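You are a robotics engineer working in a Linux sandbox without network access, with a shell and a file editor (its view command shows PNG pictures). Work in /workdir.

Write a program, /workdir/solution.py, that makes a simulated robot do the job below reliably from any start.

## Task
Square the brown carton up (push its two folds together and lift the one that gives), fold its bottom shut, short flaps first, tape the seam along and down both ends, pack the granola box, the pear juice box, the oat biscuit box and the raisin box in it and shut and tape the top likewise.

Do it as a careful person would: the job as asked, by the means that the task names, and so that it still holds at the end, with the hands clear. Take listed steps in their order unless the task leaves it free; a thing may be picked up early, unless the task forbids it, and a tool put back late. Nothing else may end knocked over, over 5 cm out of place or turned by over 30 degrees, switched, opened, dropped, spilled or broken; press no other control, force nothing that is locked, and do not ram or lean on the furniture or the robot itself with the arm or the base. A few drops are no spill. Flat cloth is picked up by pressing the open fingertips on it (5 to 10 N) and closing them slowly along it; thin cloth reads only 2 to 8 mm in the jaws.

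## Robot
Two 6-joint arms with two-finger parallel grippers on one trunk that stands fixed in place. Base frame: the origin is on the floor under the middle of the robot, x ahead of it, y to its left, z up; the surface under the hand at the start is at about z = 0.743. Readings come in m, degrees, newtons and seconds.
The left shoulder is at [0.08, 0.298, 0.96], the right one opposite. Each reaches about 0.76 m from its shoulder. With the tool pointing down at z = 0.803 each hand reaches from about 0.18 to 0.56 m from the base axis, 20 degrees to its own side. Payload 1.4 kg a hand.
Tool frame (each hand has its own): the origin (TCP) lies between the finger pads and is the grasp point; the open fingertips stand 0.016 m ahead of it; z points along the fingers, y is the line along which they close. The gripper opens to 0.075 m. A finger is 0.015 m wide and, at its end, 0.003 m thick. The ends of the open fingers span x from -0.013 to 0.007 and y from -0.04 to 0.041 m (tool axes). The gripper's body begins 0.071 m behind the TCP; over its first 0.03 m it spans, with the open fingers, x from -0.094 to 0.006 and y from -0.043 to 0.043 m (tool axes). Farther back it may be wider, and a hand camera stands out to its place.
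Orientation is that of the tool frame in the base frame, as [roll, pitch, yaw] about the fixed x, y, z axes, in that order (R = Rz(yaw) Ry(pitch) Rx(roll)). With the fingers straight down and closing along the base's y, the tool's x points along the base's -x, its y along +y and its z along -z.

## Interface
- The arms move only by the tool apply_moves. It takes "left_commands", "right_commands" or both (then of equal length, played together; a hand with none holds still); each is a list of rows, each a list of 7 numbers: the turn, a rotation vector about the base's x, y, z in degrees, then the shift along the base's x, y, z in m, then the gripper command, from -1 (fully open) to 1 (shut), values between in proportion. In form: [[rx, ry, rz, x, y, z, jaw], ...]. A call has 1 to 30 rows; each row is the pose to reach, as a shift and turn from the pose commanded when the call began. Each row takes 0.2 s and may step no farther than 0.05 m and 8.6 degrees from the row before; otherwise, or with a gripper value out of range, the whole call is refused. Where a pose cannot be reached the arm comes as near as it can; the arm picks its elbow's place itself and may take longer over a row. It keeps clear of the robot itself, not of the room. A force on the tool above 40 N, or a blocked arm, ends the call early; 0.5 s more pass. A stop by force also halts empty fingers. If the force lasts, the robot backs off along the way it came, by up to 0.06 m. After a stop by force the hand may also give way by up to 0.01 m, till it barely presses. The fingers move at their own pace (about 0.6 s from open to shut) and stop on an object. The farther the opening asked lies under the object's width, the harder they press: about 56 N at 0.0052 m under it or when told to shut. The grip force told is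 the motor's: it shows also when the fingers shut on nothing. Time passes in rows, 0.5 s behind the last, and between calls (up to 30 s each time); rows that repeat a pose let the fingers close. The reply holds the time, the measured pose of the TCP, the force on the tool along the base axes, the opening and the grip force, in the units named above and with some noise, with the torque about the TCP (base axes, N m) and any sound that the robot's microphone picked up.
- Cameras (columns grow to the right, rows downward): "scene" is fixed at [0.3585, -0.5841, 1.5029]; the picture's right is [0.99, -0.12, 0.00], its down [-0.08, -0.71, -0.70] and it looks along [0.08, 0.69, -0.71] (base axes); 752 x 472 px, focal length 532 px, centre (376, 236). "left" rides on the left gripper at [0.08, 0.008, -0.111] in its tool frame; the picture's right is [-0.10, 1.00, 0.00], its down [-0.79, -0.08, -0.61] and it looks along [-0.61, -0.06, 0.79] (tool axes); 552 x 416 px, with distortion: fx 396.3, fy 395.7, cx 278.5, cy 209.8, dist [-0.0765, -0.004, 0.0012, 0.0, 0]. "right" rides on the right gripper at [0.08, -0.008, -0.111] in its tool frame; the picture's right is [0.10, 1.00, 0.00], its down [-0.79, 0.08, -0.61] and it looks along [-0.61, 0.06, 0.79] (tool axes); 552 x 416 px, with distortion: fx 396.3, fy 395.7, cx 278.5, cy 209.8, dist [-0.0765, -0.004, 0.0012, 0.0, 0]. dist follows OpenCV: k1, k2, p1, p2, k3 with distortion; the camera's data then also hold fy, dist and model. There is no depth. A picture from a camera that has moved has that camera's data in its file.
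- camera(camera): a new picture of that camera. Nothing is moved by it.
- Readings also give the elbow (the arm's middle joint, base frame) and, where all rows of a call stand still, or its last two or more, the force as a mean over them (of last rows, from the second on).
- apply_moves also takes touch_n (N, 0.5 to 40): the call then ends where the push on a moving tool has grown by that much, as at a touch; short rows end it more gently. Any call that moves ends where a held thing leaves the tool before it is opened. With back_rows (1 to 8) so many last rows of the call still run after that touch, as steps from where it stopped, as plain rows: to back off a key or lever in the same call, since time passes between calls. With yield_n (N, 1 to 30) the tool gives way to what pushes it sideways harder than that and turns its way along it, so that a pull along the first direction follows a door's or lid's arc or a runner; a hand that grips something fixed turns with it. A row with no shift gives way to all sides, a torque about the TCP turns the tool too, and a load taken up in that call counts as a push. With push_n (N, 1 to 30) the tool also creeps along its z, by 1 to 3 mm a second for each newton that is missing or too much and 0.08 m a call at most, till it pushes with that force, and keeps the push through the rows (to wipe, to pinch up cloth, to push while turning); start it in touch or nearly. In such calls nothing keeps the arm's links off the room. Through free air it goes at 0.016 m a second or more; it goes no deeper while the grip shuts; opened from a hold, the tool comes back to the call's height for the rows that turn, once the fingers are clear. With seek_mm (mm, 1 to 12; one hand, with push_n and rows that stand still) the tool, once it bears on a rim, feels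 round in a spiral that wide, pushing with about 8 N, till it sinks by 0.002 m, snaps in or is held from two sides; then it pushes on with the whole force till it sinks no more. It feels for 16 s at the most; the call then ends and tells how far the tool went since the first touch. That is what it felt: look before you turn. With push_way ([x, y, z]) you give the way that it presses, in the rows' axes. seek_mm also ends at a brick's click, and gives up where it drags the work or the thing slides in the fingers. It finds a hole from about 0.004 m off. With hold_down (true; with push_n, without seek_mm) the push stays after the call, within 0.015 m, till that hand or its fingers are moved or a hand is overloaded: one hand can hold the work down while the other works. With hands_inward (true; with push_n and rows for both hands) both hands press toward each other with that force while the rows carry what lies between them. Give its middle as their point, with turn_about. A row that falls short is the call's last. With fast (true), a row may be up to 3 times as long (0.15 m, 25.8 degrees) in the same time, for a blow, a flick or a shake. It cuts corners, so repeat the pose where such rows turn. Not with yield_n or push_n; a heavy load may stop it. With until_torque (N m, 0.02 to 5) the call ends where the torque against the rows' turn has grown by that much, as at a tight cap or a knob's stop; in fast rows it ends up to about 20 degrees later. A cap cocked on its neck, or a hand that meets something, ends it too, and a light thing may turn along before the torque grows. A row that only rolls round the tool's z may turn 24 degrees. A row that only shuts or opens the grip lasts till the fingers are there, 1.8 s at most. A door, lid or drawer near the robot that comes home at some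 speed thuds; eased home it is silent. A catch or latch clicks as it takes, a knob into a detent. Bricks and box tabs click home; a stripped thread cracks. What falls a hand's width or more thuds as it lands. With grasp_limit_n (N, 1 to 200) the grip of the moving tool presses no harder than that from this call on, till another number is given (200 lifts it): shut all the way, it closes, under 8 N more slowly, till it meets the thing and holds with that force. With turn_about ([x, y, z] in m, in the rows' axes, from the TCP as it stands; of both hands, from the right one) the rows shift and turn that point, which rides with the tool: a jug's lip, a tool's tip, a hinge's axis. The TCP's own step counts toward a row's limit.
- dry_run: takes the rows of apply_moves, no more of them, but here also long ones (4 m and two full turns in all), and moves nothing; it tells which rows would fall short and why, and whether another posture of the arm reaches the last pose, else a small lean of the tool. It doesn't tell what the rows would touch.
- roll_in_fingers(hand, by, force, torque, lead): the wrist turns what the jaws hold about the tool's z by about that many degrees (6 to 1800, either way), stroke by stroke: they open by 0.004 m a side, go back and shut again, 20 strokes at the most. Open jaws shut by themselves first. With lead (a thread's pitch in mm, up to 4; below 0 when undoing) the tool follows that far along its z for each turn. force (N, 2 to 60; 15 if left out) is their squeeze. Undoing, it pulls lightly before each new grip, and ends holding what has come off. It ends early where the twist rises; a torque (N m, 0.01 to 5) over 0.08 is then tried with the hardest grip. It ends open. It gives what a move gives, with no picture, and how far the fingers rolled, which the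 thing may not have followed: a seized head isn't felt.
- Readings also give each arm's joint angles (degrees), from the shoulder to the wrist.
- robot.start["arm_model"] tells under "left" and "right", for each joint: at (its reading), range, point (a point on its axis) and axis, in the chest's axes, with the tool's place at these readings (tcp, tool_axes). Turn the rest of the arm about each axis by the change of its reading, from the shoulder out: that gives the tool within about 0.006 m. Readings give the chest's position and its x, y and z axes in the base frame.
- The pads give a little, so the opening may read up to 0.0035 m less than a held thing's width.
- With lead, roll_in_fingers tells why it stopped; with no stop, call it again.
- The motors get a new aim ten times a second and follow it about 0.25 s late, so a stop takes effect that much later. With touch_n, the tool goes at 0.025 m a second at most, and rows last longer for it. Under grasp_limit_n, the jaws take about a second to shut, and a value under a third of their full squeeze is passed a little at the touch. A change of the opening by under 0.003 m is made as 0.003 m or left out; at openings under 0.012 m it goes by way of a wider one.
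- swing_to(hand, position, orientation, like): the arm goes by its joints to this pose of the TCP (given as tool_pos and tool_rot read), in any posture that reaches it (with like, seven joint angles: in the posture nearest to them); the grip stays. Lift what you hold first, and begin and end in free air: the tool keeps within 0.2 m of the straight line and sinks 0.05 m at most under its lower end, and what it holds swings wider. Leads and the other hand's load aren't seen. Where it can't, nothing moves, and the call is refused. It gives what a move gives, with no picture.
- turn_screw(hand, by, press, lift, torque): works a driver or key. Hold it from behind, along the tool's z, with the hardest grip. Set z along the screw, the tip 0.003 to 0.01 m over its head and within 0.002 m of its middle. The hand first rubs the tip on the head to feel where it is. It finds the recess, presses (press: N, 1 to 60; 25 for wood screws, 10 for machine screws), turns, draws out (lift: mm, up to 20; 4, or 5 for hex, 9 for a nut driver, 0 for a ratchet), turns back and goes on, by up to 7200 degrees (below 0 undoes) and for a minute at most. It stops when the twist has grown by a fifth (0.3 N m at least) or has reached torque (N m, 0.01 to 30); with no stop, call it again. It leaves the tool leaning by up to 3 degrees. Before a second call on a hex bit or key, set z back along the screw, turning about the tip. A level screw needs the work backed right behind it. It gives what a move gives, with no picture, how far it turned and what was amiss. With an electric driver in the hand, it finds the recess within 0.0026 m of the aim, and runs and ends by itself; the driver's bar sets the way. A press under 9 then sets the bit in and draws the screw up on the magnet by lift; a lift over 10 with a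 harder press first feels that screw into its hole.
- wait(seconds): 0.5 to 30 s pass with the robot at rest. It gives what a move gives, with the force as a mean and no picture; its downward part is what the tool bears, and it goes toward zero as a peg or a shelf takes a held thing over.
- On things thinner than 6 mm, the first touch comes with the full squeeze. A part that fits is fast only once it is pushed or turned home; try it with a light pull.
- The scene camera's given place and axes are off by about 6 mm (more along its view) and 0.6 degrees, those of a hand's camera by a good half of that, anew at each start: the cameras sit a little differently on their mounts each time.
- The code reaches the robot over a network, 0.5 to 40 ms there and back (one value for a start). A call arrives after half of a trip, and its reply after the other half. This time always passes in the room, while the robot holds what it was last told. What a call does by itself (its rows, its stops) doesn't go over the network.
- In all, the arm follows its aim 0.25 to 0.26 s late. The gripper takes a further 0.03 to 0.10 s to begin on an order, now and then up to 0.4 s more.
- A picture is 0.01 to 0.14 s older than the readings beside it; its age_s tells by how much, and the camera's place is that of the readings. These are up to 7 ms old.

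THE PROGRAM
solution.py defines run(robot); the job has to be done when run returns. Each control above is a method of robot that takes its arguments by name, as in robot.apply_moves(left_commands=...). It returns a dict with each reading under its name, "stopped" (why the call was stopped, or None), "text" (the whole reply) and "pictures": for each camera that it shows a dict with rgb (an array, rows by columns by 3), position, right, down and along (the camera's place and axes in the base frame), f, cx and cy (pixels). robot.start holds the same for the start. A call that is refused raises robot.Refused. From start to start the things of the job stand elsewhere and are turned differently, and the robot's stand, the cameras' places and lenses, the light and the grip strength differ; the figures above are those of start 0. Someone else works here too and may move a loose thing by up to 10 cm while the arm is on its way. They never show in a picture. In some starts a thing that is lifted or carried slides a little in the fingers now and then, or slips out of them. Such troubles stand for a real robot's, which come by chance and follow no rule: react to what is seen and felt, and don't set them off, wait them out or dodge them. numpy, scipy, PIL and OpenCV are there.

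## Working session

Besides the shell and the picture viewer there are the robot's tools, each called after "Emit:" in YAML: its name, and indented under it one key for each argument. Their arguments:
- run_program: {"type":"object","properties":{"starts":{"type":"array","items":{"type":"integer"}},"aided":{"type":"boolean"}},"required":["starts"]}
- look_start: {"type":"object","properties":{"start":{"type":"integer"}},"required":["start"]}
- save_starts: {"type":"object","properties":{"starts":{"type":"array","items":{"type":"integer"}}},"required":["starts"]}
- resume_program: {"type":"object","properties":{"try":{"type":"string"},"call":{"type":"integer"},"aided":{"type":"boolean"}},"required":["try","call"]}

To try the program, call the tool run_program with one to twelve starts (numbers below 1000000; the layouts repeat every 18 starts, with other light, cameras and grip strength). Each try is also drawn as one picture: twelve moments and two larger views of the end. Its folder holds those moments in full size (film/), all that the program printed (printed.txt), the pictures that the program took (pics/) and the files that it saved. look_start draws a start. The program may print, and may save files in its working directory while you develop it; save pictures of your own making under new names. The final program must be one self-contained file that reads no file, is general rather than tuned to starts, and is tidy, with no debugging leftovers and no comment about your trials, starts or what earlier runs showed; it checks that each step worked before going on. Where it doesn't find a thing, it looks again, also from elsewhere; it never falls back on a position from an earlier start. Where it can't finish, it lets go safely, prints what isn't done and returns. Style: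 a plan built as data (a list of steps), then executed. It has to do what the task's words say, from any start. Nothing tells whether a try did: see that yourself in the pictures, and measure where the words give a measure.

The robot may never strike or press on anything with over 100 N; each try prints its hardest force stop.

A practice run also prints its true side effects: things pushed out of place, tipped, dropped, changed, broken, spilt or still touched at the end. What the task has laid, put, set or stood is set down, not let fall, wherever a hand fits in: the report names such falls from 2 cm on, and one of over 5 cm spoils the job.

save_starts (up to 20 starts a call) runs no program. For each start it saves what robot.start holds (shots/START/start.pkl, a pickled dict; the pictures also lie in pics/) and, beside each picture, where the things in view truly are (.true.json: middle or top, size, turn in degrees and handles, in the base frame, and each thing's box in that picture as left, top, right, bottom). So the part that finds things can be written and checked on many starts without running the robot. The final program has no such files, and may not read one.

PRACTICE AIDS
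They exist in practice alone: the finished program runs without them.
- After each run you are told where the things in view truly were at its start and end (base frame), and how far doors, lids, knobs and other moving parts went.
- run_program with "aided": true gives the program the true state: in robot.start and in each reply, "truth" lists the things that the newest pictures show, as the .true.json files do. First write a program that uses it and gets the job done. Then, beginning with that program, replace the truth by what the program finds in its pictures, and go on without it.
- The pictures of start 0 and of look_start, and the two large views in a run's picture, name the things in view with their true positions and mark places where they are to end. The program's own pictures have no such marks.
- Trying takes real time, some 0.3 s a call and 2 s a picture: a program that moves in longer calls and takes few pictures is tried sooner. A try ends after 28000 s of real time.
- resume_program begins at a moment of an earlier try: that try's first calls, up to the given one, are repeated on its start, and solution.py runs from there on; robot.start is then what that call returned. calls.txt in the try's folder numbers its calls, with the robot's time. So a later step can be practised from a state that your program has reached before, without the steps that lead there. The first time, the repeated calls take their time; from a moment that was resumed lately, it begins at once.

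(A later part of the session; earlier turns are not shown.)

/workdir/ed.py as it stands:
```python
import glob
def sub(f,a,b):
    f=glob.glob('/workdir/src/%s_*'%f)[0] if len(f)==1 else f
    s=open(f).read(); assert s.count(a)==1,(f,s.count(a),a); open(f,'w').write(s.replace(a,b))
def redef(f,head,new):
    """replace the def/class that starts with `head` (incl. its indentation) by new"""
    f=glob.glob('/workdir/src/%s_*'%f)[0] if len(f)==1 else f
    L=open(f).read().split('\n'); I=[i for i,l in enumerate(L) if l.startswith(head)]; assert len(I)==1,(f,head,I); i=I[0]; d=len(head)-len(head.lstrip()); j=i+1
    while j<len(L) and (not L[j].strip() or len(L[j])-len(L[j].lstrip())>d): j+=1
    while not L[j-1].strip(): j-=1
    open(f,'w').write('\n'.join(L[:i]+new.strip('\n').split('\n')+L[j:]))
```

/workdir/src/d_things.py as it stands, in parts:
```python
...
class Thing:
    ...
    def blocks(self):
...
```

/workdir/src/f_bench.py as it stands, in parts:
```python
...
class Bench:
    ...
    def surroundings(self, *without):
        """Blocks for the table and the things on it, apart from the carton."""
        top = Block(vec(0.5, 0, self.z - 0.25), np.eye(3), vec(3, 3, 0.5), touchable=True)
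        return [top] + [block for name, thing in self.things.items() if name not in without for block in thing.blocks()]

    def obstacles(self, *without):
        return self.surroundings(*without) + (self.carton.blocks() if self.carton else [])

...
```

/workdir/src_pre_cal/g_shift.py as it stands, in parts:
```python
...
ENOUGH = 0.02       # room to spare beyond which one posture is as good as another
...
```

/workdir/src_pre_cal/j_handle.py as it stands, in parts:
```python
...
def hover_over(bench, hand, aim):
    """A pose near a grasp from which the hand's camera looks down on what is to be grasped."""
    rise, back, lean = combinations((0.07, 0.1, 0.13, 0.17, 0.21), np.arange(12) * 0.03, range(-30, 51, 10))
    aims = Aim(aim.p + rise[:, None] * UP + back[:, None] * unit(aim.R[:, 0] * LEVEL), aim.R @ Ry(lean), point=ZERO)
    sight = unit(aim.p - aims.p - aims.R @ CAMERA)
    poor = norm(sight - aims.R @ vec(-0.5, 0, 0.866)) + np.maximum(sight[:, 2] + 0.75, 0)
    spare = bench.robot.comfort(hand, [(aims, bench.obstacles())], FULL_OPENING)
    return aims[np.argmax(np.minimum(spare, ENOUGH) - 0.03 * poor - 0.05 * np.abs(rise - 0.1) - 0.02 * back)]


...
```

```bash
cd /workdir && cat src/l_boxes.py src/n_pack.py src/y_plan.py
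```

```text
# ---------------------------------------------------------------- moving the boxes on the table

BOX_LEAN, BOX_OFFSET = combinations((0, 10, 20, 25, 30, 35, 40, 45), (-0.015, 0, 0.015))


def box_grasps(name):
    """Grasps across a box's width, the fingers leaning toward its x."""
    return Grasp(vec(BOX_OFFSET, 0, max(SIZE[name][2] - 0.008, 0.021)), Ry(180 - BOX_LEAN))


def both_ways(box):
    return [box, replace(box, yaw=box.yaw + 180)]


def ease_of_grasps(bench, box):
    return ease_of(bench, 'left', box, box_grasps(box.name))


def free_spots(bench, box, x, y, yaw):
    """How far a box would stay from all other things and from the table's edge at each of many poses."""
    along, across = combinations(np.linspace(-0.5, 0.5, 5), (-0.5, 0, 0.5))
    points = vec(x, y, bench.z + 0.01)[:, None] + turned(Rz(yaw)[..., None, :, :], vec(along, across, 0) * SIZE[box.name])
    others = bench.surroundings(box.name)[1:] + [bench.carton.footprint()]
    return np.minimum(distance_to(others, points), 3 * bench.from_edge(points)).min(axis=-1)


def drags_for(bench, box):
    """Ways to slide a box with fingertips on its top, as (goal, hand, aim); first those that leave it easiest to grasp."""
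    dip, roll, swivel = combinations((30, 40, 50, 60, 80, 100, 120), (-70, -35, 0, 35, 70), (-20, 0, 20))
    obstacles, steep, options = bench.obstacles(box.name), -np.abs(dip - 80), []
    for length, azimuth in zip(*combinations((0.04, 0.08, 0.12, 0.16, 0.2, 0.25), range(0, 360, 20))):
        shift = length * direction(azimuth)
        x, y, _ = (box.place + np.linspace(0, 1, 8)[:, None] * shift).T
        gaps = free_spots(bench, box, x, y, box.yaw)
        if gaps.min() < min(0.01, gaps[0] - 0.002) or gaps[-1] < 0.01:
            continue
        goal = replace(box, place=box.place + shift)
        merit = min(max(ease_of_grasps(bench, way).max() for way in both_ways(goal)), ENOUGH) - length / 100
        for hand in SIDE:
            outward = unit((box.place - ARM_BASE[hand]) * LEVEL)
            spots = UP + np.clip((dip[:, None] - 80) / 100, -0.2, 0.3) * outward @ Rz(box.yaw)
            aims = Aim(box.at(SIZE[box.name] * spots), slant(heading(outward) + swivel, dip, roll))
            spare = bench.robot.comfort(hand, [(aims.shifted(by), obstacles) for by in (0.04 * UP, ZERO, shift / 2, shift)], 0.0)
            best = np.argmax(np.minimum(spare, ENOUGH) + (steep - np.abs(roll) / 5 - np.abs(swivel)) / 10000)
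            if spare[best] > 0.004:
                options.append((merit + min(spare[best], ENOUGH) + steep[best] / 10000, goal, hand, aims[best]))
    return [option[1:] for option in sorted(options, key=lambda option: -option[0])]


def drag(bench, goal, hand, aim, press=3):
    """Slide a thing to a goal with shut fingertips that press on its top at an aim."""
    robot, thing = bench.robot, bench.things[goal.name]
    shift = goal.place - thing.place
    start = aim.shifted(confirm(bench, hand, thing.name).place - thing.place)
    robot.travel(bench.obstacles(), 0.0, **{hand: start.shifted(0.04 * UP)})
    robot.settle(hand)
    robot.move(step=0.005, **{hand: [start.shifted(0.004 * UP), start.shifted(-0.002 * UP, -press * UP)]})
    robot.move(step=0.012, **{hand: aim.shifted(shift - 0.002 * UP, press * (unit(shift) / 3 - UP))})
    robot.move(**{hand: aim.shifted(shift + 0.04 * UP)})
    bench.things[thing.name] = goal
    look_at(bench, hand, thing.name)


def carry_for(bench, box, suits):
    """How the left hand can carry a box to a place that suits, as (the box, grasp, goal); None where it cannot."""
    ease = [ease_of_grasps(bench, way) for way in both_ways(box)]
    x, y, aside = combinations(np.arange(0.2, 0.72, 0.025), np.arange(-0.15, 0.7, 0.02), range(-60, 91, 30))
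    reach = vec(x, y, 0) - ARM_BASE['left'] * LEVEL
    gaps = free_spots(bench, box, x, y, heading(reach) + aside)
    merit = (3 * np.minimum(gaps, 0.04) + np.minimum(y, 0.27) - np.maximum(np.abs(norm(reach) - 0.42), 0.08)
             - np.abs(aside) / 2000 - 0.1 * norm(vec(x, y, bench.z) - box.place))
    for i in [i for i in np.argsort(-merit) if gaps[i] > 0.02][:400 if np.max(ease) > 0.004 else 0]:
        goal = Thing(box.name, vec(x[i], y[i], bench.z), heading(reach[i]) + aside[i])
        spare = np.minimum(ease, ease_of_grasps(bench, goal) - 0.005)
        if spare.max() > 0.004 and suits(goal):
            way, best = np.unravel_index(np.argmax(np.minimum(spare, ENOUGH) - np.abs(BOX_OFFSET) / 5 - BOX_LEAN / 30000), spare.shape)
            return both_ways(box)[way], box_grasps(box.name)[best], goal
    return None


def move_box(bench, name, suits):
    """Bring a box to where suits(box) holds, if possible within easy reach of the left hand; tells whether it is there."""
    for _ in range(4):
        box = bench.things[name]
        if carry := carry_for(bench, box, suits):
            bench.things[name], grasp, goal = carry
            pick_up(bench, 'left', name, grasp)
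            put_down(bench, 'left', grasp, goal)
            return True
        drags = drags_for(bench, box)
        within_grasp = max(ease_of_grasps(bench, way).max() for way in both_ways(box)) > 0.004
        chosen = next(itertools.chain((way for way in drags[:6] if suits(way[0]) or carry_for(bench, way[0], suits)),
                                      (way for way in drags[6:] if suits(way[0])), () if within_grasp else drags), None)
        if chosen is None:
            return False
        drag(bench, *chosen)
        if suits(bench.things[name]):
            return True
    return False


# ---------------------------------------------------------------- turning the carton over and packing it

def slips(aims):
    """Which fingertips would meet the card with their narrow side, which does not grip."""
    return np.abs(aims.R[..., 0] @ unit(aims.force)) > 0.2


def pivot_hold(bench, carton):
    """The room to spare and the hands' aims for tipping the carton on by 90 degrees.

    It hangs between two shut fingertips, off its middle so that its weight helps. Only nearly level fingers hold it.
    """
    shares = np.linspace(0, 1, 9)
    path = [replace(carton, place=carton.place + 0.02 * sin(180 * k) * UP, tip=carton.tip + 90 * k) for k in shares]
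    x, z = (0.066, 0.0) if carton.tip < -90 else (0.01, 0.042)
    cone, dip, roll = combinations(range(-20, 36, 5), (0, 8), range(-90, 31, 30))
    stages, least = [{} for _ in path], min(map(bench.free_round, (path[0], path[-1])))
    for hand, side in SIDE.items():
        aims = [Aim(c.at(x, side * (LENGTH + CARD) / 2, z),
                    slant(c.yaw - side * (90 - cone), dip, -side * (roll + min(60, 120 * k))), -side * c.R[:, 1])
                for c, k in zip(path, shares)]
        tests = aims[::2] + [aim.shifted(-0.03 * aim.force) for aim in (aims[0], aims[-1])]
        spare = bench.robot.comfort(hand, [(aim, bench.surroundings()) for aim in tests], 0.0) - sum(map(slips, aims))
        best = np.argmax(np.minimum(spare, ENOUGH) - (np.abs(cone) + dip) / 30000)
        least = min(least, spare[best])
        for stage, aim in zip(stages, aims):
            stage[hand] = aim[best]
    return least, stages


def turn_over(bench):
    """Turn the carton from its open end onto its taped bottom."""
    robot = bench.robot
    if not bench.carton.based:
        bench.carton = bench.last_seen = Carton(bench.carton.place, bench.carton.yaw, tip=-180.0, skew=0.0, based=True)
    while bench.carton.tip < 0:
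        bring_carton(bench, (0.44, -0.04, 0), lambda *case: pivot_hold(*case)[0])
        start, stages = bench.carton, pivot_hold(bench, bench.carton)[1]
        robot.travel(bench.obstacles(), 0.0, **each(stages[0], lambda aim: aim.shifted(-0.03 * aim.force)))
        robot.settle(*SIDE)
        held = [each(stage, lambda aim: replace(aim, force=9 * aim.force)) for stage in stages]
        robot.follow([stages[0], held[0]], step=0.005, rest=2)
        robot.follow(held[1:-1], step=0.015, turn=6, rest=0)
        bench.carton = replace(start, tip=start.tip + 90)
        robot.follow(held[-1:], step=0.005, rest=2)
        peek(bench, 'scene')
        robot.follow([stages[-1], each(stages[-1], lambda aim: aim.shifted(-0.03 * aim.force))], step=0.012)
        bench.look()
        if bench.carton.tip == start.tip:
            raise Failed('the carton has not turned')


SLOTS = [(1, -1), (-1, -1), (1, 1), (-1, 1)]          # the corners of the carton's floor, in the order of filling
SWINGS = (0, -12, -24)                                # how the hand may lean across the carton as it comes in


def in_slot(name, slot):
    """A box in a corner of the carton, in the carton's axes."""
    row, end = slot
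    return Thing(name, vec(0.005 + 0.037 * row, end * (SIZE[name][0] / 2 + 0.011), 1.5 * CARD - HEIGHT / 2), 90 * end)


def on_table(carton, packed):
    return Thing(packed.name, carton.at(*packed.place), carton.yaw + packed.yaw)


def way_in(carton, box, grasp, swing):
    """Aims that lower a box down the middle of the carton and then bring it into its corner, tilted a little."""
    x, y, _ = box.place
    tilt, aims = 1 if x < 0 else -18, []
    for across, back, rise, lean in ((0, 0.012, HEIGHT + FLAP + 0.02, swing), (0, 0.01, 0.13, swing / 2 - 4),
                                     (0, 0.006, 0.06, -9), (x, 0.003, 0.05, tilt), (x, 0, 0.026 * abs(sin(tilt)), tilt)):
        R = carton.R @ Ry(lean) @ Rz(box.yaw)
        place = carton.at(across, y - np.sign(y) * back, box.place[2] + rise)
        aims.append(Aim(place + turned(R, grasp.p), R @ grasp.R, point=ZERO))
    return aims


def ease_of_packing(bench, carton, box):
    """The room to spare on the way in, for each swing and each grasp."""
    inside = carton.blocks(solid=False) + [replace(on_table(carton, other).blocks()[0], touchable=True)
                                           for other in bench.packed.values()]
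    return np.array([bench.robot.comfort('left', [(aim, inside) for aim in way_in(carton, box, box_grasps(box.name), swing)], 0.06)
                     for swing in SWINGS])


def room_to_pack(bench, carton):
    bench, spare = bench.imagined(), []
    for slot in SLOTS[len(bench.packed):]:
        box = in_slot(BOXES[0], slot)
        spare.append(ease_of_packing(bench, carton, box).max())
        bench.packed = {**bench.packed, slot: box}
        if spare[-1] < 0:
            break
    return 2 * min(spare)


def pack_a_box(bench):
    """Pack whichever box is the easiest to take."""
    robot = bench.robot
    bring_carton(bench, (0.41, -0.03, -40), room_to_pack)
    carton, slot = bench.carton, SLOTS[len(bench.packed)]
    inside = {box.name: ease_of_packing(bench, carton, in_slot(box.name, slot)) for box in bench.loose_boxes()}

    def best_grasp(*boxes):
        ways = [way for box in boxes for way in both_ways(box)]
        spare = np.array([np.minimum(ease_of_grasps(bench, way), inside[way.name]) for way in ways])
        awkward = (np.abs(SWINGS)[:, None] + np.abs(BOX_LEAN - 30) - 400 * BOX_OFFSET) / 30000
        way, swing, grasp = np.unravel_index(np.argmax(spare - awkward), spare.shape)
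        return (ways[way], box_grasps(ways[way].name)[grasp], SWINGS[swing]) if spare.max() > 0.003 else None

    if not (best_grasp(*bench.loose_boxes()) or any(move_box(bench, name, best_grasp) for name in inside)):
        raise Failed('no box can be grasped')
    box, grasp, swing = best_grasp(*bench.loose_boxes())
    bench.things[box.name] = box
    pick_up(bench, 'left', box.name, grasp)
    goal = in_slot(box.name, slot)
    way = way_in(carton, goal, grasp, swing)
    robot.travel(bench.surroundings(box.name) + carton.blocks(solid=False), pace=0.8, left=way[0])
    robot.settle('left')
    peek(bench, 'scene', 'left')
    robot.move(step=0.015, turn=4, left=way[1:-1])
    robot.settle('left')
    peek(bench, 'scene', 'left')
    robot.move(step=0.008, rest=2, left=way[-1])
    peek(bench, 'scene', 'left'); print('     ', box.name, grasp.p, to_rotvec(grasp.R), swing, (robot.place('left') - way[-1].p) @ carton.R * 1000)
    if norm(robot.place('left') - way[-1].p) > 0.018 or not sits_in_jaws(bench, 'left', box.name):
        raise Failed(f'the {box.name} does not reach the floor of the carton')
    bench.packed[box.name] = goal
    del bench.things[box.name]
    let_go(bench, box.name, SIZE[box.name][1] + 0.009)
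    robot.move(step=0.02, left=way[-2::-1])
    peek(bench, 'left'); packed_report(bench)
    bench.look()


# ---------------------------------------------------------------- the plan

ATTEMPTS = 8


def back_off(bench, hand):
    """Draw a hand out of whatever it is at, always toward more room."""
    robot = bench.robot
    obstacles = bench.surroundings(*bench.held) + (bench.carton.blocks(solid=False) if bench.carton else [])
    aims = [robot.aim(hand).shifted(ZERO)]
    ways = unit(vec(*combinations((-1, 0, 1), (-1, 0, 1), (0.1, 1))))
    for _ in range(8):
        options = aims[-1].shifted(0.025 * ways)
        spare = robot.comfort(hand, [(options, obstacles, robot.arms[OTHER[hand]].q)])
        best = np.argmax(spare + 0.01 * ways @ (UP - options.R[:, 2]) - (robot.arms[hand].joints(options)[1] < 0))
        if robot.arms[hand].joints(options[best])[1] < 0:
            break
        aims.append(options[best])
        if spare[best] > 0.055:
            break
    robot.relax(hand)
    robot.move(step=0.012, **{hand: aims})


def recover(bench):
    """After a mishap: draw back, put down what is still held, and find what has moved."""
    for hand, arm in bench.robot.arms.items():
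        if not arm.weight and 0.001 < bench.robot.opening(hand) < 0.045:
            bench.robot.grip(**{hand: bench.robot.opening(hand) + 0.03})
        back_off(bench, hand)
    for name, (hand, grasp) in list(bench.held.items()):
        if sits_in_jaws(bench, hand, name):
            put_down(bench, hand, grasp, bench.things[name])
        else:
            let_go(bench, name)
            bench.search(name)
    if bench.carton:
        unsure = [name for name, angle in bench.carton.flaps.items() if angle < 75 and not bench.carton.tip]
        bench.look(guesses=[bench.carton, bench.carton.sprung()], flaps=unsure)


def look_round(bench):
    bench.survey()


def clear_hands(bench):
    bench.robot.travel(bench.obstacles(), FULL_OPENING, **{hand: bench.resting(hand) for hand in SIDE})


PLAN = [('look the table over', look_round),
        ('square the carton up', square_up),
        ('stand it up, bottom uppermost', stand_up),
        ('fold the short bottom flaps', fold_short_flaps),
        ('fold the long bottom flaps', fold_long_flaps),
        ('tape the bottom', tape_seam),
        ('turn the carton over', turn_over),
        *(('pack a box', pack_a_box) for _ in BOXES),
        ('fold the short top flaps', fold_short_flaps),
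        ('fold the long top flaps', fold_long_flaps),
        ('tape the top', tape_seam),
        ('put the tape gun back', put_gun_back),
        ('draw the hands clear', clear_hands)]


def works(bench, what, action):
    try:
        action(bench)
    except (Failed, bench.robot.api.Refused) as mishap:
        print(f'{what}: {mishap}')
        return False
    return True


def carry_out(bench, what, action):
    for _ in range(ATTEMPTS):
        if works(bench, what, action):
            return True
        if not any(works(bench, 'recover', recover) for _ in range(3)):
            break
    return False


def run(robot):
    bench = Bench(robot)
    for i, step in enumerate(PLAN):
        if not carry_out(bench, *step):
            works(bench, *PLAN[-1])
            print('Not done:', '; '.join(what for what, _ in PLAN[i:-1]))
            return
```

```bash
cd /workdir && cat src/k_tape.py src/m_station.py src/g_shift.py
```

```text
# ---------------------------------------------------------------- taping

GUN_LEAN, GUN_ROLL = vec(10, 0, -12, 22, 34, 10, -10, -25), vec(0, 0, 0, 0, 0, 180, 180, 180)
CARRYING = Grasp(vec(np.where(GUN_ROLL, -0.065, -0.08), HANDLE[1], 0.025), Ry(180 - GUN_LEAN) @ Rz(GUN_ROLL))
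TAPING = Grasp(vec(-0.06, HANDLE[1], 0.025), Ry(170) @ Rz(180))     # the only one with which the roller gets round
HANGING = np.array([[0, 0, -1], [0, -1, 0], [-1, 0, 0]])            # the gun's axes over a seam that runs along y
TAPE_WIDTH = 0.048
TAPE_DOWN = 0.059                                                   # how far the roller goes down each end


def roller_at(carton, along, down, bearing, lean, force=0.0, gap=0.0):
    """The aim for the roller on the seam; it lies off the carton by `bearing` from straight up."""
    normal = carton.R @ vec(0, sin(bearing), cos(bearing))
    spot = carton.at(0, along * (LENGTH + CARD) / 2, (HEIGHT + CARD) / 2 - down) + (ROLLER_RADIUS + gap) * normal
    return Aim(spot, carton.R @ Rx(lean) @ HANGING @ TAPING.R, -force * normal, TAPING.in_tool(ROLLER))


# The roller's way as (along, down, bearing, lean, force, gap). It eases off round the edges, where it would shoot ahead.
BEFORE_THE_END, IN_SIGHT = (-1, -0.04, -90, 28, 0, 0.04), (-0.5, 0, 0, 5, 0, 0.035)
UP_THE_END = [(-1, TAPE_DOWN, -90, 32, 5), (-1, 0.035, -90, 32, 5), (-1, 0.011, -90, 32, 4)]
ONTO_THE_TOP = [(-1, 0.003, -90, 32, 1), (-1, -0.008, -90, 32, 0)]
FIRST_HALF = [(-0.9, 0, 0, 30, 0, 0.008), (-0.9, 0, 0, 30, 3), (-0.88, 0, 0, 28, 7),
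              (-0.7, 0, 0, 16, 7), (-0.45, 0, 0, 3, 7), (-0.2, 0, 0, 0, 7)]
SECOND_HALF = [(0.15, 0, 0, 0, 7), (0.42, 0, 0, -9, 7), (0.64, 0, 0, -26, 7)]
OFF_THE_TOP = [(0.8, 0, 0, -35, 7), (0.92, 0, 0, -42, 5), (0.96, 0, 0, -47, 0),
               (1, -0.004, 90, -52, 0, 0.012), (1, 0.02, 90, -52, 0, 0.014)]
DOWN_THE_END = [(1, down, 90, -52, 5.5) for down in (0.02, 0.04, TAPE_DOWN, 0.035, 0.008)]


class Roller:
    """Runs the roller along the carton: it gives way across the surface and keeps to its line along it."""

    def __init__(self, bench):
        self.bench, self.point, self.felt, self.trim = bench, TAPING.in_tool(ROLLER), ZERO, ZERO

    def at(self, *mark, **how):
        return replace(roller_at(self.bench.carton, *mark, **how), point=self.point)

    def sight(self):
        """Find where the roller really hangs, by the orange tape on it; the left camera looks along the seam."""
        robot = self.bench.robot
        robot.move(step=0.015, turn=5, right=self.at(*IN_SIGHT))
        robot.settle('right')
        view = self.bench.glance((0.004, 1.5, 0.5, 0.1))[0][0]
        x, z = np.meshgrid(np.arange(-40, 41) * 0.002, np.arange(-25, 26) * 0.002)
        offsets = turned(self.bench.carton.R, vec(x, 0, z))
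        orange = sample(view.tones, view.project(robot.place('right') + offsets))[..., 1:].sum(axis=-1) > 0.85
        orange &= z > -IN_SIGHT[-1]
        band = (np.abs(x) < TAPE_WIDTH / 2) & (np.abs(z) < ROLLER_RADIUS)
        beside = (np.abs(x) < TAPE_WIDTH / 2 + 0.01) & (np.abs(z + 0.005) < ROLLER_RADIUS + 0.005) & ~band
        match = cv2.filter2D(np.float32(orange), -1, np.float32(band) - beside) / band.sum()
        print('      sight %.2f' % match.max(), x.ravel()[match.argmax()], z.ravel()[match.argmax()])
        if match.max() < 0.5:
            raise Failed('the roller is not in sight')
        self.point = self.point + offsets.reshape(-1, 3)[match.argmax()] @ robot.aim('right').R

    def go(self, *marks):
        aims = [self.at(*mark) for mark in marks]
        self.bench.robot.move(step=0.007, turn=5, right=[aim.shifted(self.felt + self.trim, aim.force) for aim in aims])

    def reaches(self, mark):
        """Go to a mark, and learn from where the roller gets to."""
        aim, normal = self.at(*mark), self.bench.carton.R @ Rx(-mark[2]) @ UP
        self.go(mark)
        miss = self.bench.robot.place('right') - aim.p - self.felt
        across = (miss @ normal) * normal
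        roller_report(self, mark, miss)
        if norm(miss - across) > 0.016 or norm(across) > 0.03:
            self.trim = ZERO
            return False
        if norm(aim.force) > 4.5:
            self.felt = np.clip(self.felt + 0.6 * across, -0.02, 0.02)
        self.trim = self.trim - 0.6 * miss
        self.trim = self.trim - (self.trim @ normal) * normal
        return norm(across) < 0.016

    def run(self, marks):
        """Where the roller catches or slips, it is brought to the mark without pressure and pressed on again."""
        for mark in marks:
            if not any(self.reaches(aim) and aim is mark for aim in (mark, mark, (*mark[:4], 0, 0.018), mark, mark)):
                raise Failed('the roller has left its line')


def seam_holds(bench, carton):
    """The room to spare for taping, and how the left hand holds the flaps down for each half of the seam."""
    robot, around = bench.imagined().robot, bench.surroundings(GUN)
    robot.arms['right'].carry(*load_of(GUN, TAPING))
    robot.arms['right'].opening = 0.0
    choices = [((0, 0.075), (-90, 55, 0), combinations((0, -15, 15, 30), (0, 10, -7), (0,)), FULL_OPENING,
                UP_THE_END[::2] + FIRST_HALF[1::2]),
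               ((0.07, 0.05), (-150, 25, -70), combinations(range(-15, 61, 15), (0, 10, 20, -7), (0, 35, 70)), 0.0,
                SECOND_HALF[::2] + OFF_THE_TOP[2:4] + DOWN_THE_END[2:3])]
    shut, holds, least = around + carton.shut().blocks(), [], 1.0
    for spot, posture, changes, opening, marks in choices:
        robot.arms['left'].opening = opening
        aims = Aim(carton.at(*spot, HEIGHT / 2 + CARD), carton.R @ slant(*(vec(*changes) + posture).T))
        way = [roller_at(carton, *mark) for mark in marks]
        spare = robot.comfort('left', [(aims, shut)] + [(aims, [], robot.arms['right'].joints(aim)[0]) for aim in way])
        best = np.argmax(np.minimum(spare, ENOUGH) - norm(vec(*changes)) / 10000)
        least = min(least, spare[best], robot.comfort('right', [(aim, around) for aim in way])[0])
        holds.append(aims[best])
    return least, holds


def room_to_tape(bench, carton):
    return seam_holds(bench, carton)[0]


def room_round_gun(bench, guns):
    """How far the gun would stay from all other things and from the table's edge at each of many poses."""
    parts = np.array([guns.place + turned(Rz(guns.yaw), part) for part in (HANDLE - 0.02 * EX, ROLL, ROLLER)])
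    others = bench.surroundings(GUN)[1:] + [bench.carton.footprint()]
    return np.minimum(distance_to(others, parts) - 0.06, bench.from_edge(parts) - 0.01).min(axis=0)


def draw_gun_near(bench):
    """Slide the gun, with fingertips on its roll, to where its handle is easier to reach."""
    gun = bench.things[GUN]
    guns, top = replace(gun, place=gun.place + 0.07 * direction(np.arange(0, 360, 15))), gun.at(ROLL + 0.027 * UP)
    ease = np.max([ease_of(bench, 'right', guns, grasp) for grasp in CARRYING], axis=0)
    goal = replace(gun, place=guns.place[np.argmax(np.minimum(ease, room_round_gun(bench, guns) + 0.03))])
    drag(bench, goal, 'right', Aim(top, slant(heading(top - ARM_BASE['right']), 50, 85)), 8)


def move_gun(bench, guns, merit):
    """Carry the gun to the best of many poses, among those that one grasp can bring it to."""
    for _ in range(3):
        if ease_of(bench, 'right', bench.things[GUN], CARRYING).max() < 0.004:
            draw_gun_near(bench)
    spare = np.array([np.minimum(now, ease_of(bench, 'right', guns, grasp) if now > 0 else np.zeros(len(merit)))
                      for now, grasp in zip(ease_of(bench, 'right', bench.things[GUN], CARRYING), CARRYING)])
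    score = np.where(spare > 0.003, merit + np.minimum(spare, 0.014) - np.abs(GUN_LEAN - 10)[:, None] / 20000, -np.inf)
    grasp, best = np.unravel_index(np.argmax(score), score.shape)
    if score.max() == -np.inf:
        raise Failed('there is no place for the tape gun')
    pick_up(bench, 'right', GUN, CARRYING[grasp])
    put_down(bench, 'right', CARRYING[grasp], Thing(GUN, guns.place[best], guns.yaw[best]))


def lay_gun_ready(bench):
    """Lay the gun where the right hand can take it for taping, out of the carton's way."""
    if ease_of(bench, 'right', bench.things[GUN], TAPING)[0] < 0.002:
        x, y, yaw = combinations(np.arange(0.15, 0.63, 0.025), np.arange(-0.7, -0.14, 0.025), range(-10, 141, 10))
        guns = Thing(GUN, vec(x, y, bench.z), yaw)
        spare = np.minimum(ease_of(bench, 'right', guns, TAPING), room_round_gun(bench, guns))
        move_gun(bench, guns, np.where(spare > 0.003, np.minimum(spare, 0.014) - 0.02 * np.hypot(x - 0.4, y + 0.52), -np.inf))


def put_gun_back(bench):
    """Lay the gun where it was found, or as near to that as the arm reaches."""
    gun, home = bench.things[GUN], bench.gun_home
    if norm(gun.place - home.place) > 0.02 or abs(wrap(gun.yaw - home.yaw)) > 12:
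        x, y, turn = combinations(np.arange(-10, 11) / 100, np.arange(-10, 11) / 100, range(-20, 21, 10))
        move_gun(bench, Thing(GUN, home.place + vec(x, y, 0), wrap(home.yaw + turn)), -2 * np.hypot(x, y) - np.abs(turn) / 500)


def tape_contrast(carton, views, marks):
    """How much less blue than the card beside them places on the seam look; -1 where no view shows them."""
    along, down, bearing = np.transpose(marks)
    normals = turned(carton.R, vec(0, sin(bearing), cos(bearing)))
    points = carton.at(vec(-0.04, -0.008, 0.008, 0.04)[:, None], along * (LENGTH + CARD) / 2, (HEIGHT + CARD) / 2 - down)
    contrast = np.full(len(marks), -1.0)
    for view in views:
        tones = sample(view.tones, view.project(points))[..., 1:].sum(axis=-1)
        seen = view.shows(points).all(axis=0) & (np.sum(unit(view.place - points[1]) * normals, axis=-1) > 0.3)
        contrast = np.maximum(contrast, np.where(seen, vec(-0.5, 0.5, 0.5, -0.5) @ tones, -1))
    print('      contrast', *(contrast * 100).round().astype(int))
    return contrast


def check_tape(bench):
    """Look for bare places along the seam and down its left end."""
    views, _ = bench.look((0.01, 4, 0.5, 0.1), [bench.carton, bench.carton.sprung()], opening=0.0)
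    marks = [(along, 0, 0) for along in np.linspace(-0.9, 0.9, 19)] + [(1, down, 90) for down in (0.015, 0.027, 0.04)]
    contrast = tape_contrast(bench.carton, views, marks)
    if np.any(contrast[contrast > -1] < 0.07):
        raise Failed('the seam is not taped all the way')


def tape_seam(bench):
    """Run the gun up the right end, along the seam and down the left end, while the left hand holds the flaps down.

    No camera sees the right end, so there the tape has to be heard coming off the roll.
    """
    bring_carton(bench, TAPING_PLACE, room_to_tape)
    lay_gun_ready(bench)
    robot, carton = bench.robot, bench.carton
    both, edge = seam_holds(bench, carton)[1]
    pick_up(bench, 'right', GUN, TAPING)
    roller = Roller(bench)
    robot.travel(bench.obstacles(GUN), pace=0.8, right=roller.at(*BEFORE_THE_END))
    robot.travel(bench.obstacles(GUN), FULL_OPENING, left=both.shifted(0.08 * UP))
    robot.move(step=0.01, left=[both.shifted(0.025 * UP, -10 * UP), both.shifted(ZERO, -21 * UP)])
    bench.carton = carton.shut()
    roller.sight()
    robot.move(step=0.02, turn=5, right=[roller.at(*BEFORE_THE_END), roller.at(*UP_THE_END[0][:4], gap=0.03)])
    robot.settle('right')
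    robot.heard = ''
    roller.run(UP_THE_END)
    bench.tape_begun |= robot.heard.count('rip') > 1
    if not bench.tape_begun:
        raise Failed('the tape does not take')
    roller.go(*ONTO_THE_TOP)
    roller.run(FIRST_HALF)
    robot.move(left=both.shifted(0.04 * UP))
    robot.travel(bench.obstacles(GUN), 0.0, left=edge.shifted(0.035 * UP))
    robot.move(step=0.01, left=[edge.shifted(0.004 * UP), edge.shifted(ZERO, -15 * UP)])
    roller.felt = roller.felt * UP
    roller.run(SECOND_HALF)
    roller.go(*OFF_THE_TOP)
    roller.run(DOWN_THE_END)
    robot.move(step=0.012, right=roller.at(*DOWN_THE_END[-1][:4], gap=0.035))
    robot.move(left=edge.shifted(0.04 * UP))
    robot.travel(bench.obstacles(GUN), FULL_OPENING, left=bench.lookout('left', carton.centre, 45))
    put_down(bench, 'right', TAPING, bench.things[GUN])
    check_tape(bench)
    bench.tape_begun = False


# ---------------------------------------------------------------- making room for a piece of work

def choose_station(bench, usual, room_for, stuck):
    """Where a piece of work is best done, and a test for whether a box hinders it there.

    usual is the (x, y, yaw) that suits the arms; room_for(bench, carton) gives the room that the work has to spare;
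    stuck names the boxes for which there is no other place.
    """
    carton, bare = bench.carton, bench.imagined()

    def hinders(station, spare, box, *others):
        gaps = [distance_to(box.blocks(), carton.toward(station, k, k).outline() + 0.02 * UP).min() for k in np.linspace(0, 1, 5)]
        return (min(gaps) < min(0.02, gaps[0] - 0.002)
                or room_for(bench.imagined(box, *others), station) < min(0.8 * spare, 0.012))

    options = [(0.08 + math.hypot(x, y) + (abs(turn) + turn ** 2 / 10) / 400,
                replace(carton, place=vec(usual[0] + x, usual[1] + y, bench.z), yaw=usual[2] + turn))
               for x, y, turn in zip(*combinations(np.arange(-5, 5) * 0.03, np.arange(-5, 7) * 0.04, range(-30, 31, 10)))]
    least, best = math.inf, None
    for cost, station in [(0.0, carton)] + sorted(options, key=lambda option: option[0]):
        if cost > least or (free := bare.free_round(station) + 0.01 * (station is carton)) < 0.012:
            continue
        spare = room_for(bare, station)
        cost += 2500 * max(0.0, 0.018 - spare) ** 2 + 10 * max(0.0, 0.02 - free)
        if spare > 0 and cost < least:
            test = functools.partial(hinders, station, spare)
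            cost += 100 * max(0.0, HOLDABLE - two_tip_hold(bare, [station], 90)[0]) * (station is not carton)
            cost += sum(math.inf if box.name in stuck else 0.07 for box in filter(test, bench.loose_boxes()))
            if cost < least:
                least, best = cost, (station, test)
    if best is None:
        raise Failed('there is no place on the table for this work')
    return best


def clear_station(bench, usual, room_for, stuck=()):
    """Choose where to do a piece of work, and clear away the boxes that hinder it there.

    Boxes on the right go at once, while the carton is flat: later it would shut them off from the left hand.
    """
    def suits(box):
        return (box.place[1] > 0 or not bench.carton.flat) and not hinders(box, *staying)

    (station, hinders), staying = choose_station(bench, usual, room_for, stuck), []
    for box in sorted(bench.loose_boxes(), key=hinders):
        if not suits(box) and not move_box(bench, box.name, suits) and hinders(bench.things[box.name], *staying):
            return clear_station(bench, usual, room_for, (*stuck, box.name))
        staying.append(bench.things[box.name])
    return station


def bring_carton(bench, usual, room_for):
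    """Bring the carton to where a piece of work can be done."""
    station = clear_station(bench, usual, room_for)
    for shifts in itertools.count():
        near = miss_between(bench.carton, station) < 0.03
        if room_for(bench, bench.carton) > (0.0 if near or shifts > 3 else 0.012) and (near or shifts):
            return
        if shifts > 4:
            raise Failed('the carton does not get to where there is room')
        shift_carton(bench, station)


# ---------------------------------------------------------------- moving the carton between two fingertips

ENOUGH = 0.02       # room to spare beyond which one posture is as good as another
HOLDABLE = 0.005    # the least room with which the fingertips hold the carton well


def side_of(carton, bearing):
    """Where a fingertip meets the side of the carton that faces a bearing, and which way it pushes."""
    height = 0.0 if carton.flat else carton.centre[2] - carton.place[2] + 0.02 * abs(cos(carton.tip))
    half = (carton if carton.flat else replace(carton, skew=0.0)).half_extent()
    return carton.place + Rz(carton.yaw) @ (direction(bearing) * half) + height * UP, -direction(carton.yaw + bearing)


def two_tip_hold(bench, path, bearing):
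    """The best way for both hands to hold the carton along a path, the left one on the side facing a bearing."""
    robot, stages, least = bench.robot, [{} for _ in path], 1.0
    swivel, dip, roll, share = combinations(range(-90, 91, 15), (25, 40, 55, 70, 85), (0, 180), (0, 0.5, 1))
    for hand, facing in (('left', bearing), ('right', bearing + 180)):
        tests = []
        for carton, stage in zip(path, stages):
            spot, inward = side_of(carton, facing)
            R = slant(path[0].yaw + facing + 180 + swivel + share * (carton.yaw - path[0].yaw), dip)
            other = robot.arms['left'].joints(stage['left'])[0] if stage else None
            tests.append((Aim(spot, R @ Rz(heading(inward @ R) + 90 + roll), inward), bench.surroundings() + carton.blocks(), other))
        ends = [(aims.shifted(0.03 * (UP - aims.force)), *rest) for aims, *rest in (tests[0], tests[-1])]
        spare = robot.comfort(hand, tests + ends, 0.0)
        # A tip that leans into its push rises as the wrist gives, and would slip over a flat carton.
        awkward = np.abs(cos(swivel) * sin(2 * dip)) / 100 if path[0].flat else np.abs(dip - 45) / 30000
        best = np.argmax(np.minimum(spare, ENOUGH) - awkward - np.abs(swivel) / 30000)
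        least = min(least, spare[best])
        for stage, (aims, *_) in zip(stages, tests):
            stage[hand] = aims[best]
    return least, stages


def miss_between(carton, goal):
    return norm((carton.place - goal.place) * LEVEL) + 0.003 * abs(carton.yaw - goal.yaw)


def plan_shift(bench, goal):
    """The path that brings the carton nearest to the goal in one hold, and the hands' aims along it."""
    start, things = bench.carton, bench.surroundings()[1:]
    spots = [replace(goal, place=goal.place + vec(x, y, 0)) for x, y in ((0, 0), (-0.06, 0), (-0.1, 0.06))]
    paths = [[start.toward(spot, shift * min(1, k * haste), turn * k ** haste) for k in np.linspace(0, 1, 5)]
             for spot in spots for shift, turn, haste in zip(*combinations((1, 0.5), (1, 0.65, 0.35, 0), (1, 2)))]
    options = []
    for path in sorted(paths, key=lambda path: miss_between(path[-1], goal)):
        gaps = [distance_to(things, carton.outline() + 0.01 * UP).min() for carton in path]
        if (min(gaps) < min(0.008, gaps[0] - 0.003) or bench.table.distance(path[-1].place - 0.1 * UP) > -0.07
                or miss_between(path[-1], goal) > 0.9 * miss_between(start, goal)):
            continue
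        for bearing in (90, 0, 180) if start.flat or start.tip != -90 else (90,):
            options.append((*two_tip_hold(bench, path, bearing), path))
            if options[-1][0] > HOLDABLE:
                return options[-1][1:]
    if not options or max(option[0] for option in options) < 0:
        raise Failed('there is no way to slide the carton')
    return max(options, key=lambda option: option[0])[1:]


def each(stage, change):
    return {hand: change(aim) for hand, aim in stage.items()}


def land_on_table(bench, stage):
    """Bring shut fingertips down on the table; gives how far above their aims they come to rest."""
    robot = bench.robot
    robot.travel(bench.obstacles(), 0.0, **each(stage, lambda aim: aim.shifted(0.07 * UP)))
    robot.move(step=0.012, rest=0, **each(stage, lambda aim: aim.shifted(0.035 * UP)))
    robot.move(step=0.004, rest=2, **each(stage, lambda aim: aim.shifted(-0.006 * UP)))
    return {hand: (robot.place(hand) - aim.p) * UP for hand, aim in stage.items()}


def shift_carton(bench, goal):
    """Slide and turn the carton on the table, as far toward the goal as one hold allows."""
    robot, carton = bench.robot, bench.carton
    stages, path = plan_shift(bench, replace(carton, place=goal.place, yaw=goal.yaw))
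    beside = each(stages[0], lambda aim: aim.shifted(-0.028 * aim.force))
    if carton.flat:
        rise = land_on_table(bench, beside)
        stages = [{hand: aim.shifted(rise[hand], aim.force) for hand, aim in stage.items()} for stage in stages]
    else:
        robot.travel(bench.obstacles(), 0.0, **beside)
    squeeze, press = (7, 3 * UP) if carton.flat else (6 if carton.based else 3.5, ZERO)
    held = [each(stage, lambda aim: replace(aim, force=squeeze * aim.force - press)) for stage in stages]
    robot.follow([each(held[0], lambda aim: replace(aim, force=share * aim.force)) for share in np.linspace(0, 1, 8)], step=0.005)
    off, inward = {hand: robot.place(hand) - held[0][hand].p for hand in SIDE}, stages[0]['left'].force
    shoved = sum(off.values()) / 2 @ inward * inward
    ends = {hand: held[-1][hand].p + Rz(path[-1].yaw - carton.yaw) @ (off[hand] - shoved) for hand in SIDE}
    bench.carton = path[-1]
    robot.follow(held[1:], step=0.014)
    for _ in range(3):
        lag = {hand: (ends[hand] - robot.place(hand)) * LEVEL for hand in SIDE}
        print('      lag', *[(v * 1000).round() for v in lag.values()])
        if not 0.004 < max(map(norm, lag.values())) < 0.07:
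            break
        robot.move(step=0.008, **{hand: robot.aim(hand).shifted(lag[hand], robot.aim(hand).force) for hand in SIDE})
    robot.move(step=0.012, **each(stages[-1], lambda aim: aim.shifted(-0.03 * aim.force)))
    robot.move(rest=0, **each(stages[-1], lambda aim: aim.shifted(0.03 * (UP - aim.force))))
    bench.look()
```

```bash
cd /workdir && cat > /tmp/e1.py <<'EOF'
exec(open('ed.py').read())
sub('f', "        return self.surroundings(*without) + (self.carton.blocks() if self.carton else [])",
 "        carton = self.carton.blocks() if self.carton else []\n        return self.surroundings(*without) + [replace(block, touchable=False) for block in carton]")
sub('j', "return aims[np.argmax(np.minimum(spare, ENOUGH) - 0.03 * poor - 0.05 * np.abs(rise - 0.1) - 0.02 * back)]",
 "merit = np.minimum(spare, ENOUGH) + 10 * np.minimum(spare, 0.008)\n    return aims[np.argmax(merit - 0.03 * poor - 0.05 * np.abs(rise - 0.1) - 0.02 * back)]")
EOF
python3 /tmp/e1.py; cat dev/all.py; cat mk.py; sed -n 1,200p dev/harness.py
```

```text
# python3 dev/all.py [variants] : whole plan on the Fake
import sys,os,io,contextlib,re,multiprocessing as mp
os.environ['V']='100000'; os.environ['OMP_NUM_THREADS']=os.environ['OPENBLAS_NUM_THREADS']='1'
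exec(open('dev/st.py').read())
def one(n):
    f=io.StringIO()
    with contextlib.redirect_stdout(f): S.run(Fake(n))
    o=f.getvalue(); open('/tmp/fake%d.txt'%n,'w').write(o); L=o.split('\n')
    bad=[l[:110] for l in L if l and not l.startswith((' ','==','{'))]
    return '%3d %s shifts %d picks %d drags %d | %s'%(n,L[-3][8:],o.count('> plan_shift'),o.count('> pick_up'),o.count('> drag'),' ; '.join(dict.fromkeys(bad)))
with mp.Pool(2) as p:
    for r in p.imap(one,list(map(int,sys.argv[1:])) or VAR): print(r,flush=True)
import sys,pickle,glob,json,zlib,os,numpy as np
# [UNTIL=mark] mk.py exp START | mk.py exp runNo[_startN] markName  -> solution.py (experiment) + offline reach check; prints the call to resume from
s=''.join(open(f).read() for f in sorted(glob.glob('src/[a-y]_*.py')))+open('dev/harness.py').read()+''.join(open('dev/%s.py'%e).read() for e in sys.argv[1].split(','))
L=None
if len(sys.argv)>3:
    d=glob.glob('runs/%s*'%sys.argv[2])[0]; n=int(d.split('start')[1])
    L=[x for x in pickle.load(open(d+'/log.pkl','rb')) if x[0]==sys.argv[3]][-1]
    c=[l.split() for l in open(d+'/calls.txt') if l[0].isdigit()]
    print(d,[x[0] for x in c if abs(float(x[1])-L[1])<0.11 and x[3]!='camera'])
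    s+='\nSTATE=%r\n'%((os.environ.get('AS',L[0]),zlib.compress(L[2])),)
else: n=int(sys.argv[2])
if os.environ.get('UNTIL'): s+='\nUNTIL=%r\n'%os.environ['UNTIL']
open('solution.py','w').write(s)
if os.environ.get('NOFAKE'): sys.exit()
import solution as S
exec(open('dev/fake.py').read())
S.run(Fake(n,L))

# ---- experiment harness
import os as _os, pickle as _pk, io as _io, contextlib as _cl, traceback as _tb, time as _time, zlib as _zl
np.set_printoptions(precision=3, suppress=True, linewidth=170)
def freeze(x):
    if isinstance(x,dict): return {k:freeze(v) for k,v in x.items() if k not in ('api','pictures') and not callable(v)}
    if isinstance(x,(list,tuple)): return type(x)(freeze(v) for v in x)
    if type(x).__name__ in ('Bench','Robot','Arm','Aim','Eyes','Thing','Carton','Block','View','Fit','Grasp'): return {'__c':type(x).__name__,**freeze({k:v for k,v in vars(x).items() if k not in ('tones','free')})}
    return x
def thaw(x):
    if isinstance(x,(list,tuple)): return type(x)(thaw(v) for v in x)
    if not isinstance(x,dict): return x
    d={k:thaw(v) for k,v in x.items() if k!='__c'}
    if '__c' not in x: return d
    o=object.__new__(globals()[x['__c']]); vars(o).update(d); return o
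class Spy:
    """logs calls, keeps truth"""
    def __init__(s,api):
        s.api=api; s.Refused=api.Refused; s.start=api.start; s.T={}; s.fresh={}; s.now={}; s.log=[]; s.bot=None; s.verbose=False; s.pics=[]; s.looks=[]; s.fake=type(api).__name__=='Fake'
        if 'left_tool_pos' not in s.start: s.start=api.wait(seconds=0.5)
        s.note(s.start); s.t=s.start['time_s']
    def note(s,r):
        s.fresh={x['name']:x for x in r.get('truth') or []}; s.T.update(s.fresh)
    def camera(s,**k):
        r=s.api.camera(**k); s.note(r); s.now.update(s.fresh); s.pics.append([k['camera'],s.t,dict(s.fresh)]); return r
    def __getattr__(s,n):
        def f(**k):
            r=getattr(s.api,n)(**k); s.t=r.get('time_s',s.t); s.now={}
            ex=[l for l in r['text'].split('\n') if not l.startswith(('left_','right_','chest','time_s','left joints','right joints','stops so far'))]
            if ex and 'heard: rip' not in ex[0]: print('   !! %.1f'%s.t,n,ex)
            if n=='apply_moves' and s.verbose and not s.fake:
                for h in SIDE:
                    if h+'_commands' in k:
                        a=s.bot.arms[h]; s.bot.reply=r; p=s.bot.place(h)
                        print('  t=%.1f'%s.t,h[0],p,'err',((p-a.aim.p)*1000).round(),'F',np.round(r[h+'_wrist_force']),'op',r[h+'_opening'])
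            return r
        return f
def mark(B,name):
    a=B.robot.api; a.log.append((name,a.t,_pk.dumps((freeze(B),a.T)))); print('== mark',name,a.t,'cpu %.0f'%(_time.process_time()-_T0))
def truth_of(T,c):
    """true centre (xy), yaw, skew near the believed carton c"""
    g=lambda n:T.get('brown carton'+n); P=lambda n:vec(*g(n)['centre']); o={}
    for a,b in (('',' back wall'),(' left wall',' right wall')):
        if g(a) and g(b): o['p']=(P(a)+P(b))/2
    for n in (' left wall',' right wall'):
        if g(n) and 'now' in g(n): o['wall']=g(n)['now']
    if g(' back wall') and 'wall' not in o: o['wall']=180-g(' back wall')['now']
    for n in (' front top flap',' back top flap',' front bottom flap',' back bottom flap'):
        if g(n) and 'axis' in g(n): o['yaw']=c.yaw+wrap(heading(vec(*g(n)['axis']))-90-c.yaw,180)
    if 'p' not in o and 'yaw' in o:
        for n in (' left wall',' right wall'):
            if g(n): d=direction(o['yaw']+90); o['p']=P(n)-d*np.sign((P(n)-c.centre)@d)*0.12
    return o
def flaps_of(T): return ' '.join('%s=%g'%(''.join(w[0] for w in n.split()[2:4]),round(t['now'])) for n,t in sorted(T.items()) if 'now' in t and abs(t['now'])>1.5 and 'flap' in n)
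def report(B,fit=None):
    a=B.robot.api; c=B.carton; o=truth_of(a.now,c)
    print('   %s#%d t=%.0f'%('see' if fit else 'peek',len(a.pics),a.t),*((c.place[:2],'yaw %.0f skew %.0f'%(c.yaw,c.skew),' '.join('%s%.0f'%(k[0],v) for k,v in c.flaps.items()),'sup %.2f/%d'%(fit.support,fit.evidence)) if fit else ()),
          '| err',((c.centre-o['p'])*1000).round() if 'p' in o else '?','%.0f'%(c.yaw-o['yaw']) if 'yaw' in o else '?','wall',o.get('wall'),flaps_of(a.now))
def peek(B,*cams):
    if B.robot.api.fake: return
    for c in cams or ('scene',): B.view(c)
    report(B)
_view=Bench.view
def _v(B,camera):
    v=_view(B,camera); a=B.robot.api; a.pics[-1].append(dict(op=B.robot.opening(camera) if camera in SIDE else 0,balls=v.balls,white=B.eyes.white[camera].copy(),error=v.error_from(B.eyes.faults[camera]),faults=B.eyes.faults[camera],read=v.read,carton=freeze(B.carton),things=freeze(B.things))); return v
Bench.view=_v
_glance=Bench.glance
def _g(B,*a,**k):
    api=B.robot.api
    if api.fake: return [],Fit(0,np.zeros((3,6)),1,100)
    api.looks.append((len(api.pics),freeze((B.carton,a,k)))); fit=None
    try: views,fit=_glance(B,*a,**k)
    finally: report(B,fit)
    return views,fit
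Bench.glance=_g
def errs_of(B):
    T=B.robot.api.T; o=[]
    for n,t in B.things.items():
        x=T.get({GUN:'red tape gun'}.get(n,n))
        if x: o.append('%s %.0f,%.0f,%.0f'%(n[:4],*(t.place-vec(*x['centre']))[:2]*1000,wrap(t.yaw-x['yaw'],180 if 'box' in n else 360)))
    return ' | '.join(o)+''.join(' | z %.0f'%((B.z-x['foot_top_z'][0])*1000) for n,x in T.items() if 'pear' in n)
def run(api):
    global _T0; _T0=_time.process_time()
    spy=Spy(api); B=Bench(spy); f=_io.StringIO(); done=None
    if 'STATE' in globals():
        done,blob=STATE; S,T=_pk.loads(_zl.decompress(blob)); spy.T={**T,**spy.T}; old=thaw(S)
        for h in SIDE: vars(B.robot.arms[h]).update(vars(old.robot.arms[h]))
        vars(old).setdefault('last_seen',old.carton); del old.robot; vars(old).pop('stations',0); vars(B).update(vars(old))
    spy.bot=B.robot; globals()['_B']=B
    if spy.fake: api.prepare(B)
    with _cl.redirect_stdout(f):
        try: main(B,done)
        except Exception: print(''.join([l[:170]+'\n' for l in _tb.format_exc().splitlines() if l.strip(' ~^')][-7:]))
        mark(B,'end')
    if spy.fake: print(f.getvalue()[-int(_os.environ.get('V',1500)):] if 'V' in _os.environ or 'Error' in f.getvalue() or 'Failed' in f.getvalue() else 'kinematics ok, cpu %.0f'%(_time.process_time()-_T0)); return
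    open('out.txt','w').write(f.getvalue()); _pk.dump(spy.log,open('log.pkl','wb')); _pk.dump((spy.pics,spy.looks),open('pics.pkl','wb'))
NAMES='survey square stand shorts longs tape flip pack1 pack2 pack3 pack4 shorts2 longs2 tape2 home clear'.split()
def main(B,done):
    for n,step in list(zip(NAMES,PLAN))[NAMES.index(done)+1 if done in NAMES else 0:]:
        if not carry_out(B,*step): print('GAVE UP (Failed) at',n); break
        mark(B,n)
        if n=='survey': print(errs_of(B),*[a.offsets.round(1) for a in B.robot.arms.values()]); report(B)
        if n==globals().get('UNTIL'): break

def roller_report(r,m,miss):
    B=r.bench; a=B.robot.api
    if a.fake: return
    if m[2]%90==0: B.view('left'); B.view('scene')
    R=B.carton.R; o=truth_of(a.now,B.carton); mm=lambda v:(v@R*1000).round().astype(int); g=a.now.get('red tape gun'); p,Rr=forward('right',B.robot.posture('right'))
    print('   roll',m,'miss',mm(miss),'felt',mm(r.felt),'trim',mm(r.trim),'moved',mm(o['p']-B.carton.centre) if 'p' in o else '','%.0f'%(o.get('yaw',np.nan)-B.carton.yaw),
          'gun',mm(vec(*g['centre'])-p-Rr@TAPING.in_tool(vec(0,0,.029))) if g else '',' '.join(x for x in flaps_of(a.now).split() if x[-3:]!='=90'),B.robot.heard[getattr(r,'n',0):].replace('heard:','')); r.n=len(B.robot.heard)
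def felt(r,h):
    a=r.arms[h]; q=inverse(h,*r.reading(h))[0]; lag=inverse(h,a.command.p,a.command.R)[0]-q
    J=np.array([lean_for(h,q,e,a.aim.point) for e in np.eye(3)]).T
    return np.linalg.lstsq(J/friction(q)[:,None],lag/friction(q),rcond=None)[0]
def tips(B,*x):
    c=B.carton; o=truth_of(B.robot.api.now,c); p0=o.get('p',c.centre); r=B.robot
    if not r.api.fake: print('      ',np.round(x,1),' | '.join('%s at %s miss %s F %s'%(h[0],(((r.place(h)-p0)@c.R-UP*HEIGHT/2)*1000).round(),((r.place(h)-r.aim(h).p)@c.R*1000).round(),(felt(r,h)@c.R).round(1)) for h in SIDE))

def folds_report(what):
    B=_B; r=B.robot; c=B.carton
    if r.api.fake: return
    B.view('scene'); B.view('left'); T=r.api.now; R=Rz(c.yaw); f=T.get('brown carton'); o=truth_of(T,c)
    print('    ',what,'#%d'%len(r.api.pics),' | '.join('%s %s F %s'%(h[0],((r.place(h)-c.place)@R*1000).round(),(felt(r,h)@R).round()) for h in SIDE),'span %.0f'%(1000*norm(r.place('left')-r.place('right'))),
          'true',((o['p']-c.place)@R*1000).round() if 'p' in o else '?','%.0f'%(o.get('yaw',np.nan)-c.yaw),o.get('wall'))
def packed_report(B):
    T=B.robot.api.now
    print('     packed:',*['%s %s yaw %.0f tilt %s |'%(n[:4],((vec(*T[n]['centre'])-B.carton.centre)@B.carton.R*1000).round(),wrap(T[n]['yaw']-B.carton.yaw-90,180),T[n].get('tilt')) for n in B.packed if n in T])

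def traced(name,say,after=False):
    f=globals()[name]
    def g(*a,**k):
        if not after: print('  >',name,say(*a))
        r=f(*a,**k)
        if after: print('  >',name,say(r,*a))
        return r
    globals()[name]=g
_at=lambda t:'(%.2f %.2f %.0f)'%(*t.place[:2],t.yaw)
_gr=lambda g:'off %.3f dip %.0f'%(g.p[0],np.degrees(np.arcsin(-g.R[2,2])))
traced('choose_station',lambda r,B,u,f,s:'%s -> %s spare %.3f %s'%(_at(B.carton),_at(r[0]),f(B.imagined(),r[0]),s or ''),True)
traced('plan_shift',lambda r,B,g:'%s -> %s'%(_at(B.carton),_at(r[1][-1])),True)
traced('drag',lambda B,b,h,a,*r:'%s %s -> %s %s z %s nx %.2f'%(b.name,_at(B.things[b.name]),_at(b),h,a.R[:,2].round(2),a.R[2,0]))
traced('pick_up',lambda B,h,n,g:'%s %s %s'%(n,_at(B.things[n]),_gr(g)))
traced('pinch_flap',lambda B,h,b,p:'%s at %s z %s x %s'%(h,((p.p-B.carton.centre)@B.carton.R*1000).round(),(p.R[:,2]@B.carton.R).round(2),(p.R[:,0]@B.carton.R).round(2)))
traced('put_down',lambda B,h,g,t:_at(t))
_recover=recover
def recover(B):
    a=B.robot.api; k=sum(n.startswith('fail') for n,*_ in a.log)+1
    mark(B,'fail%d'%k); _recover(B); mark(B,'rec%d'%k)
```

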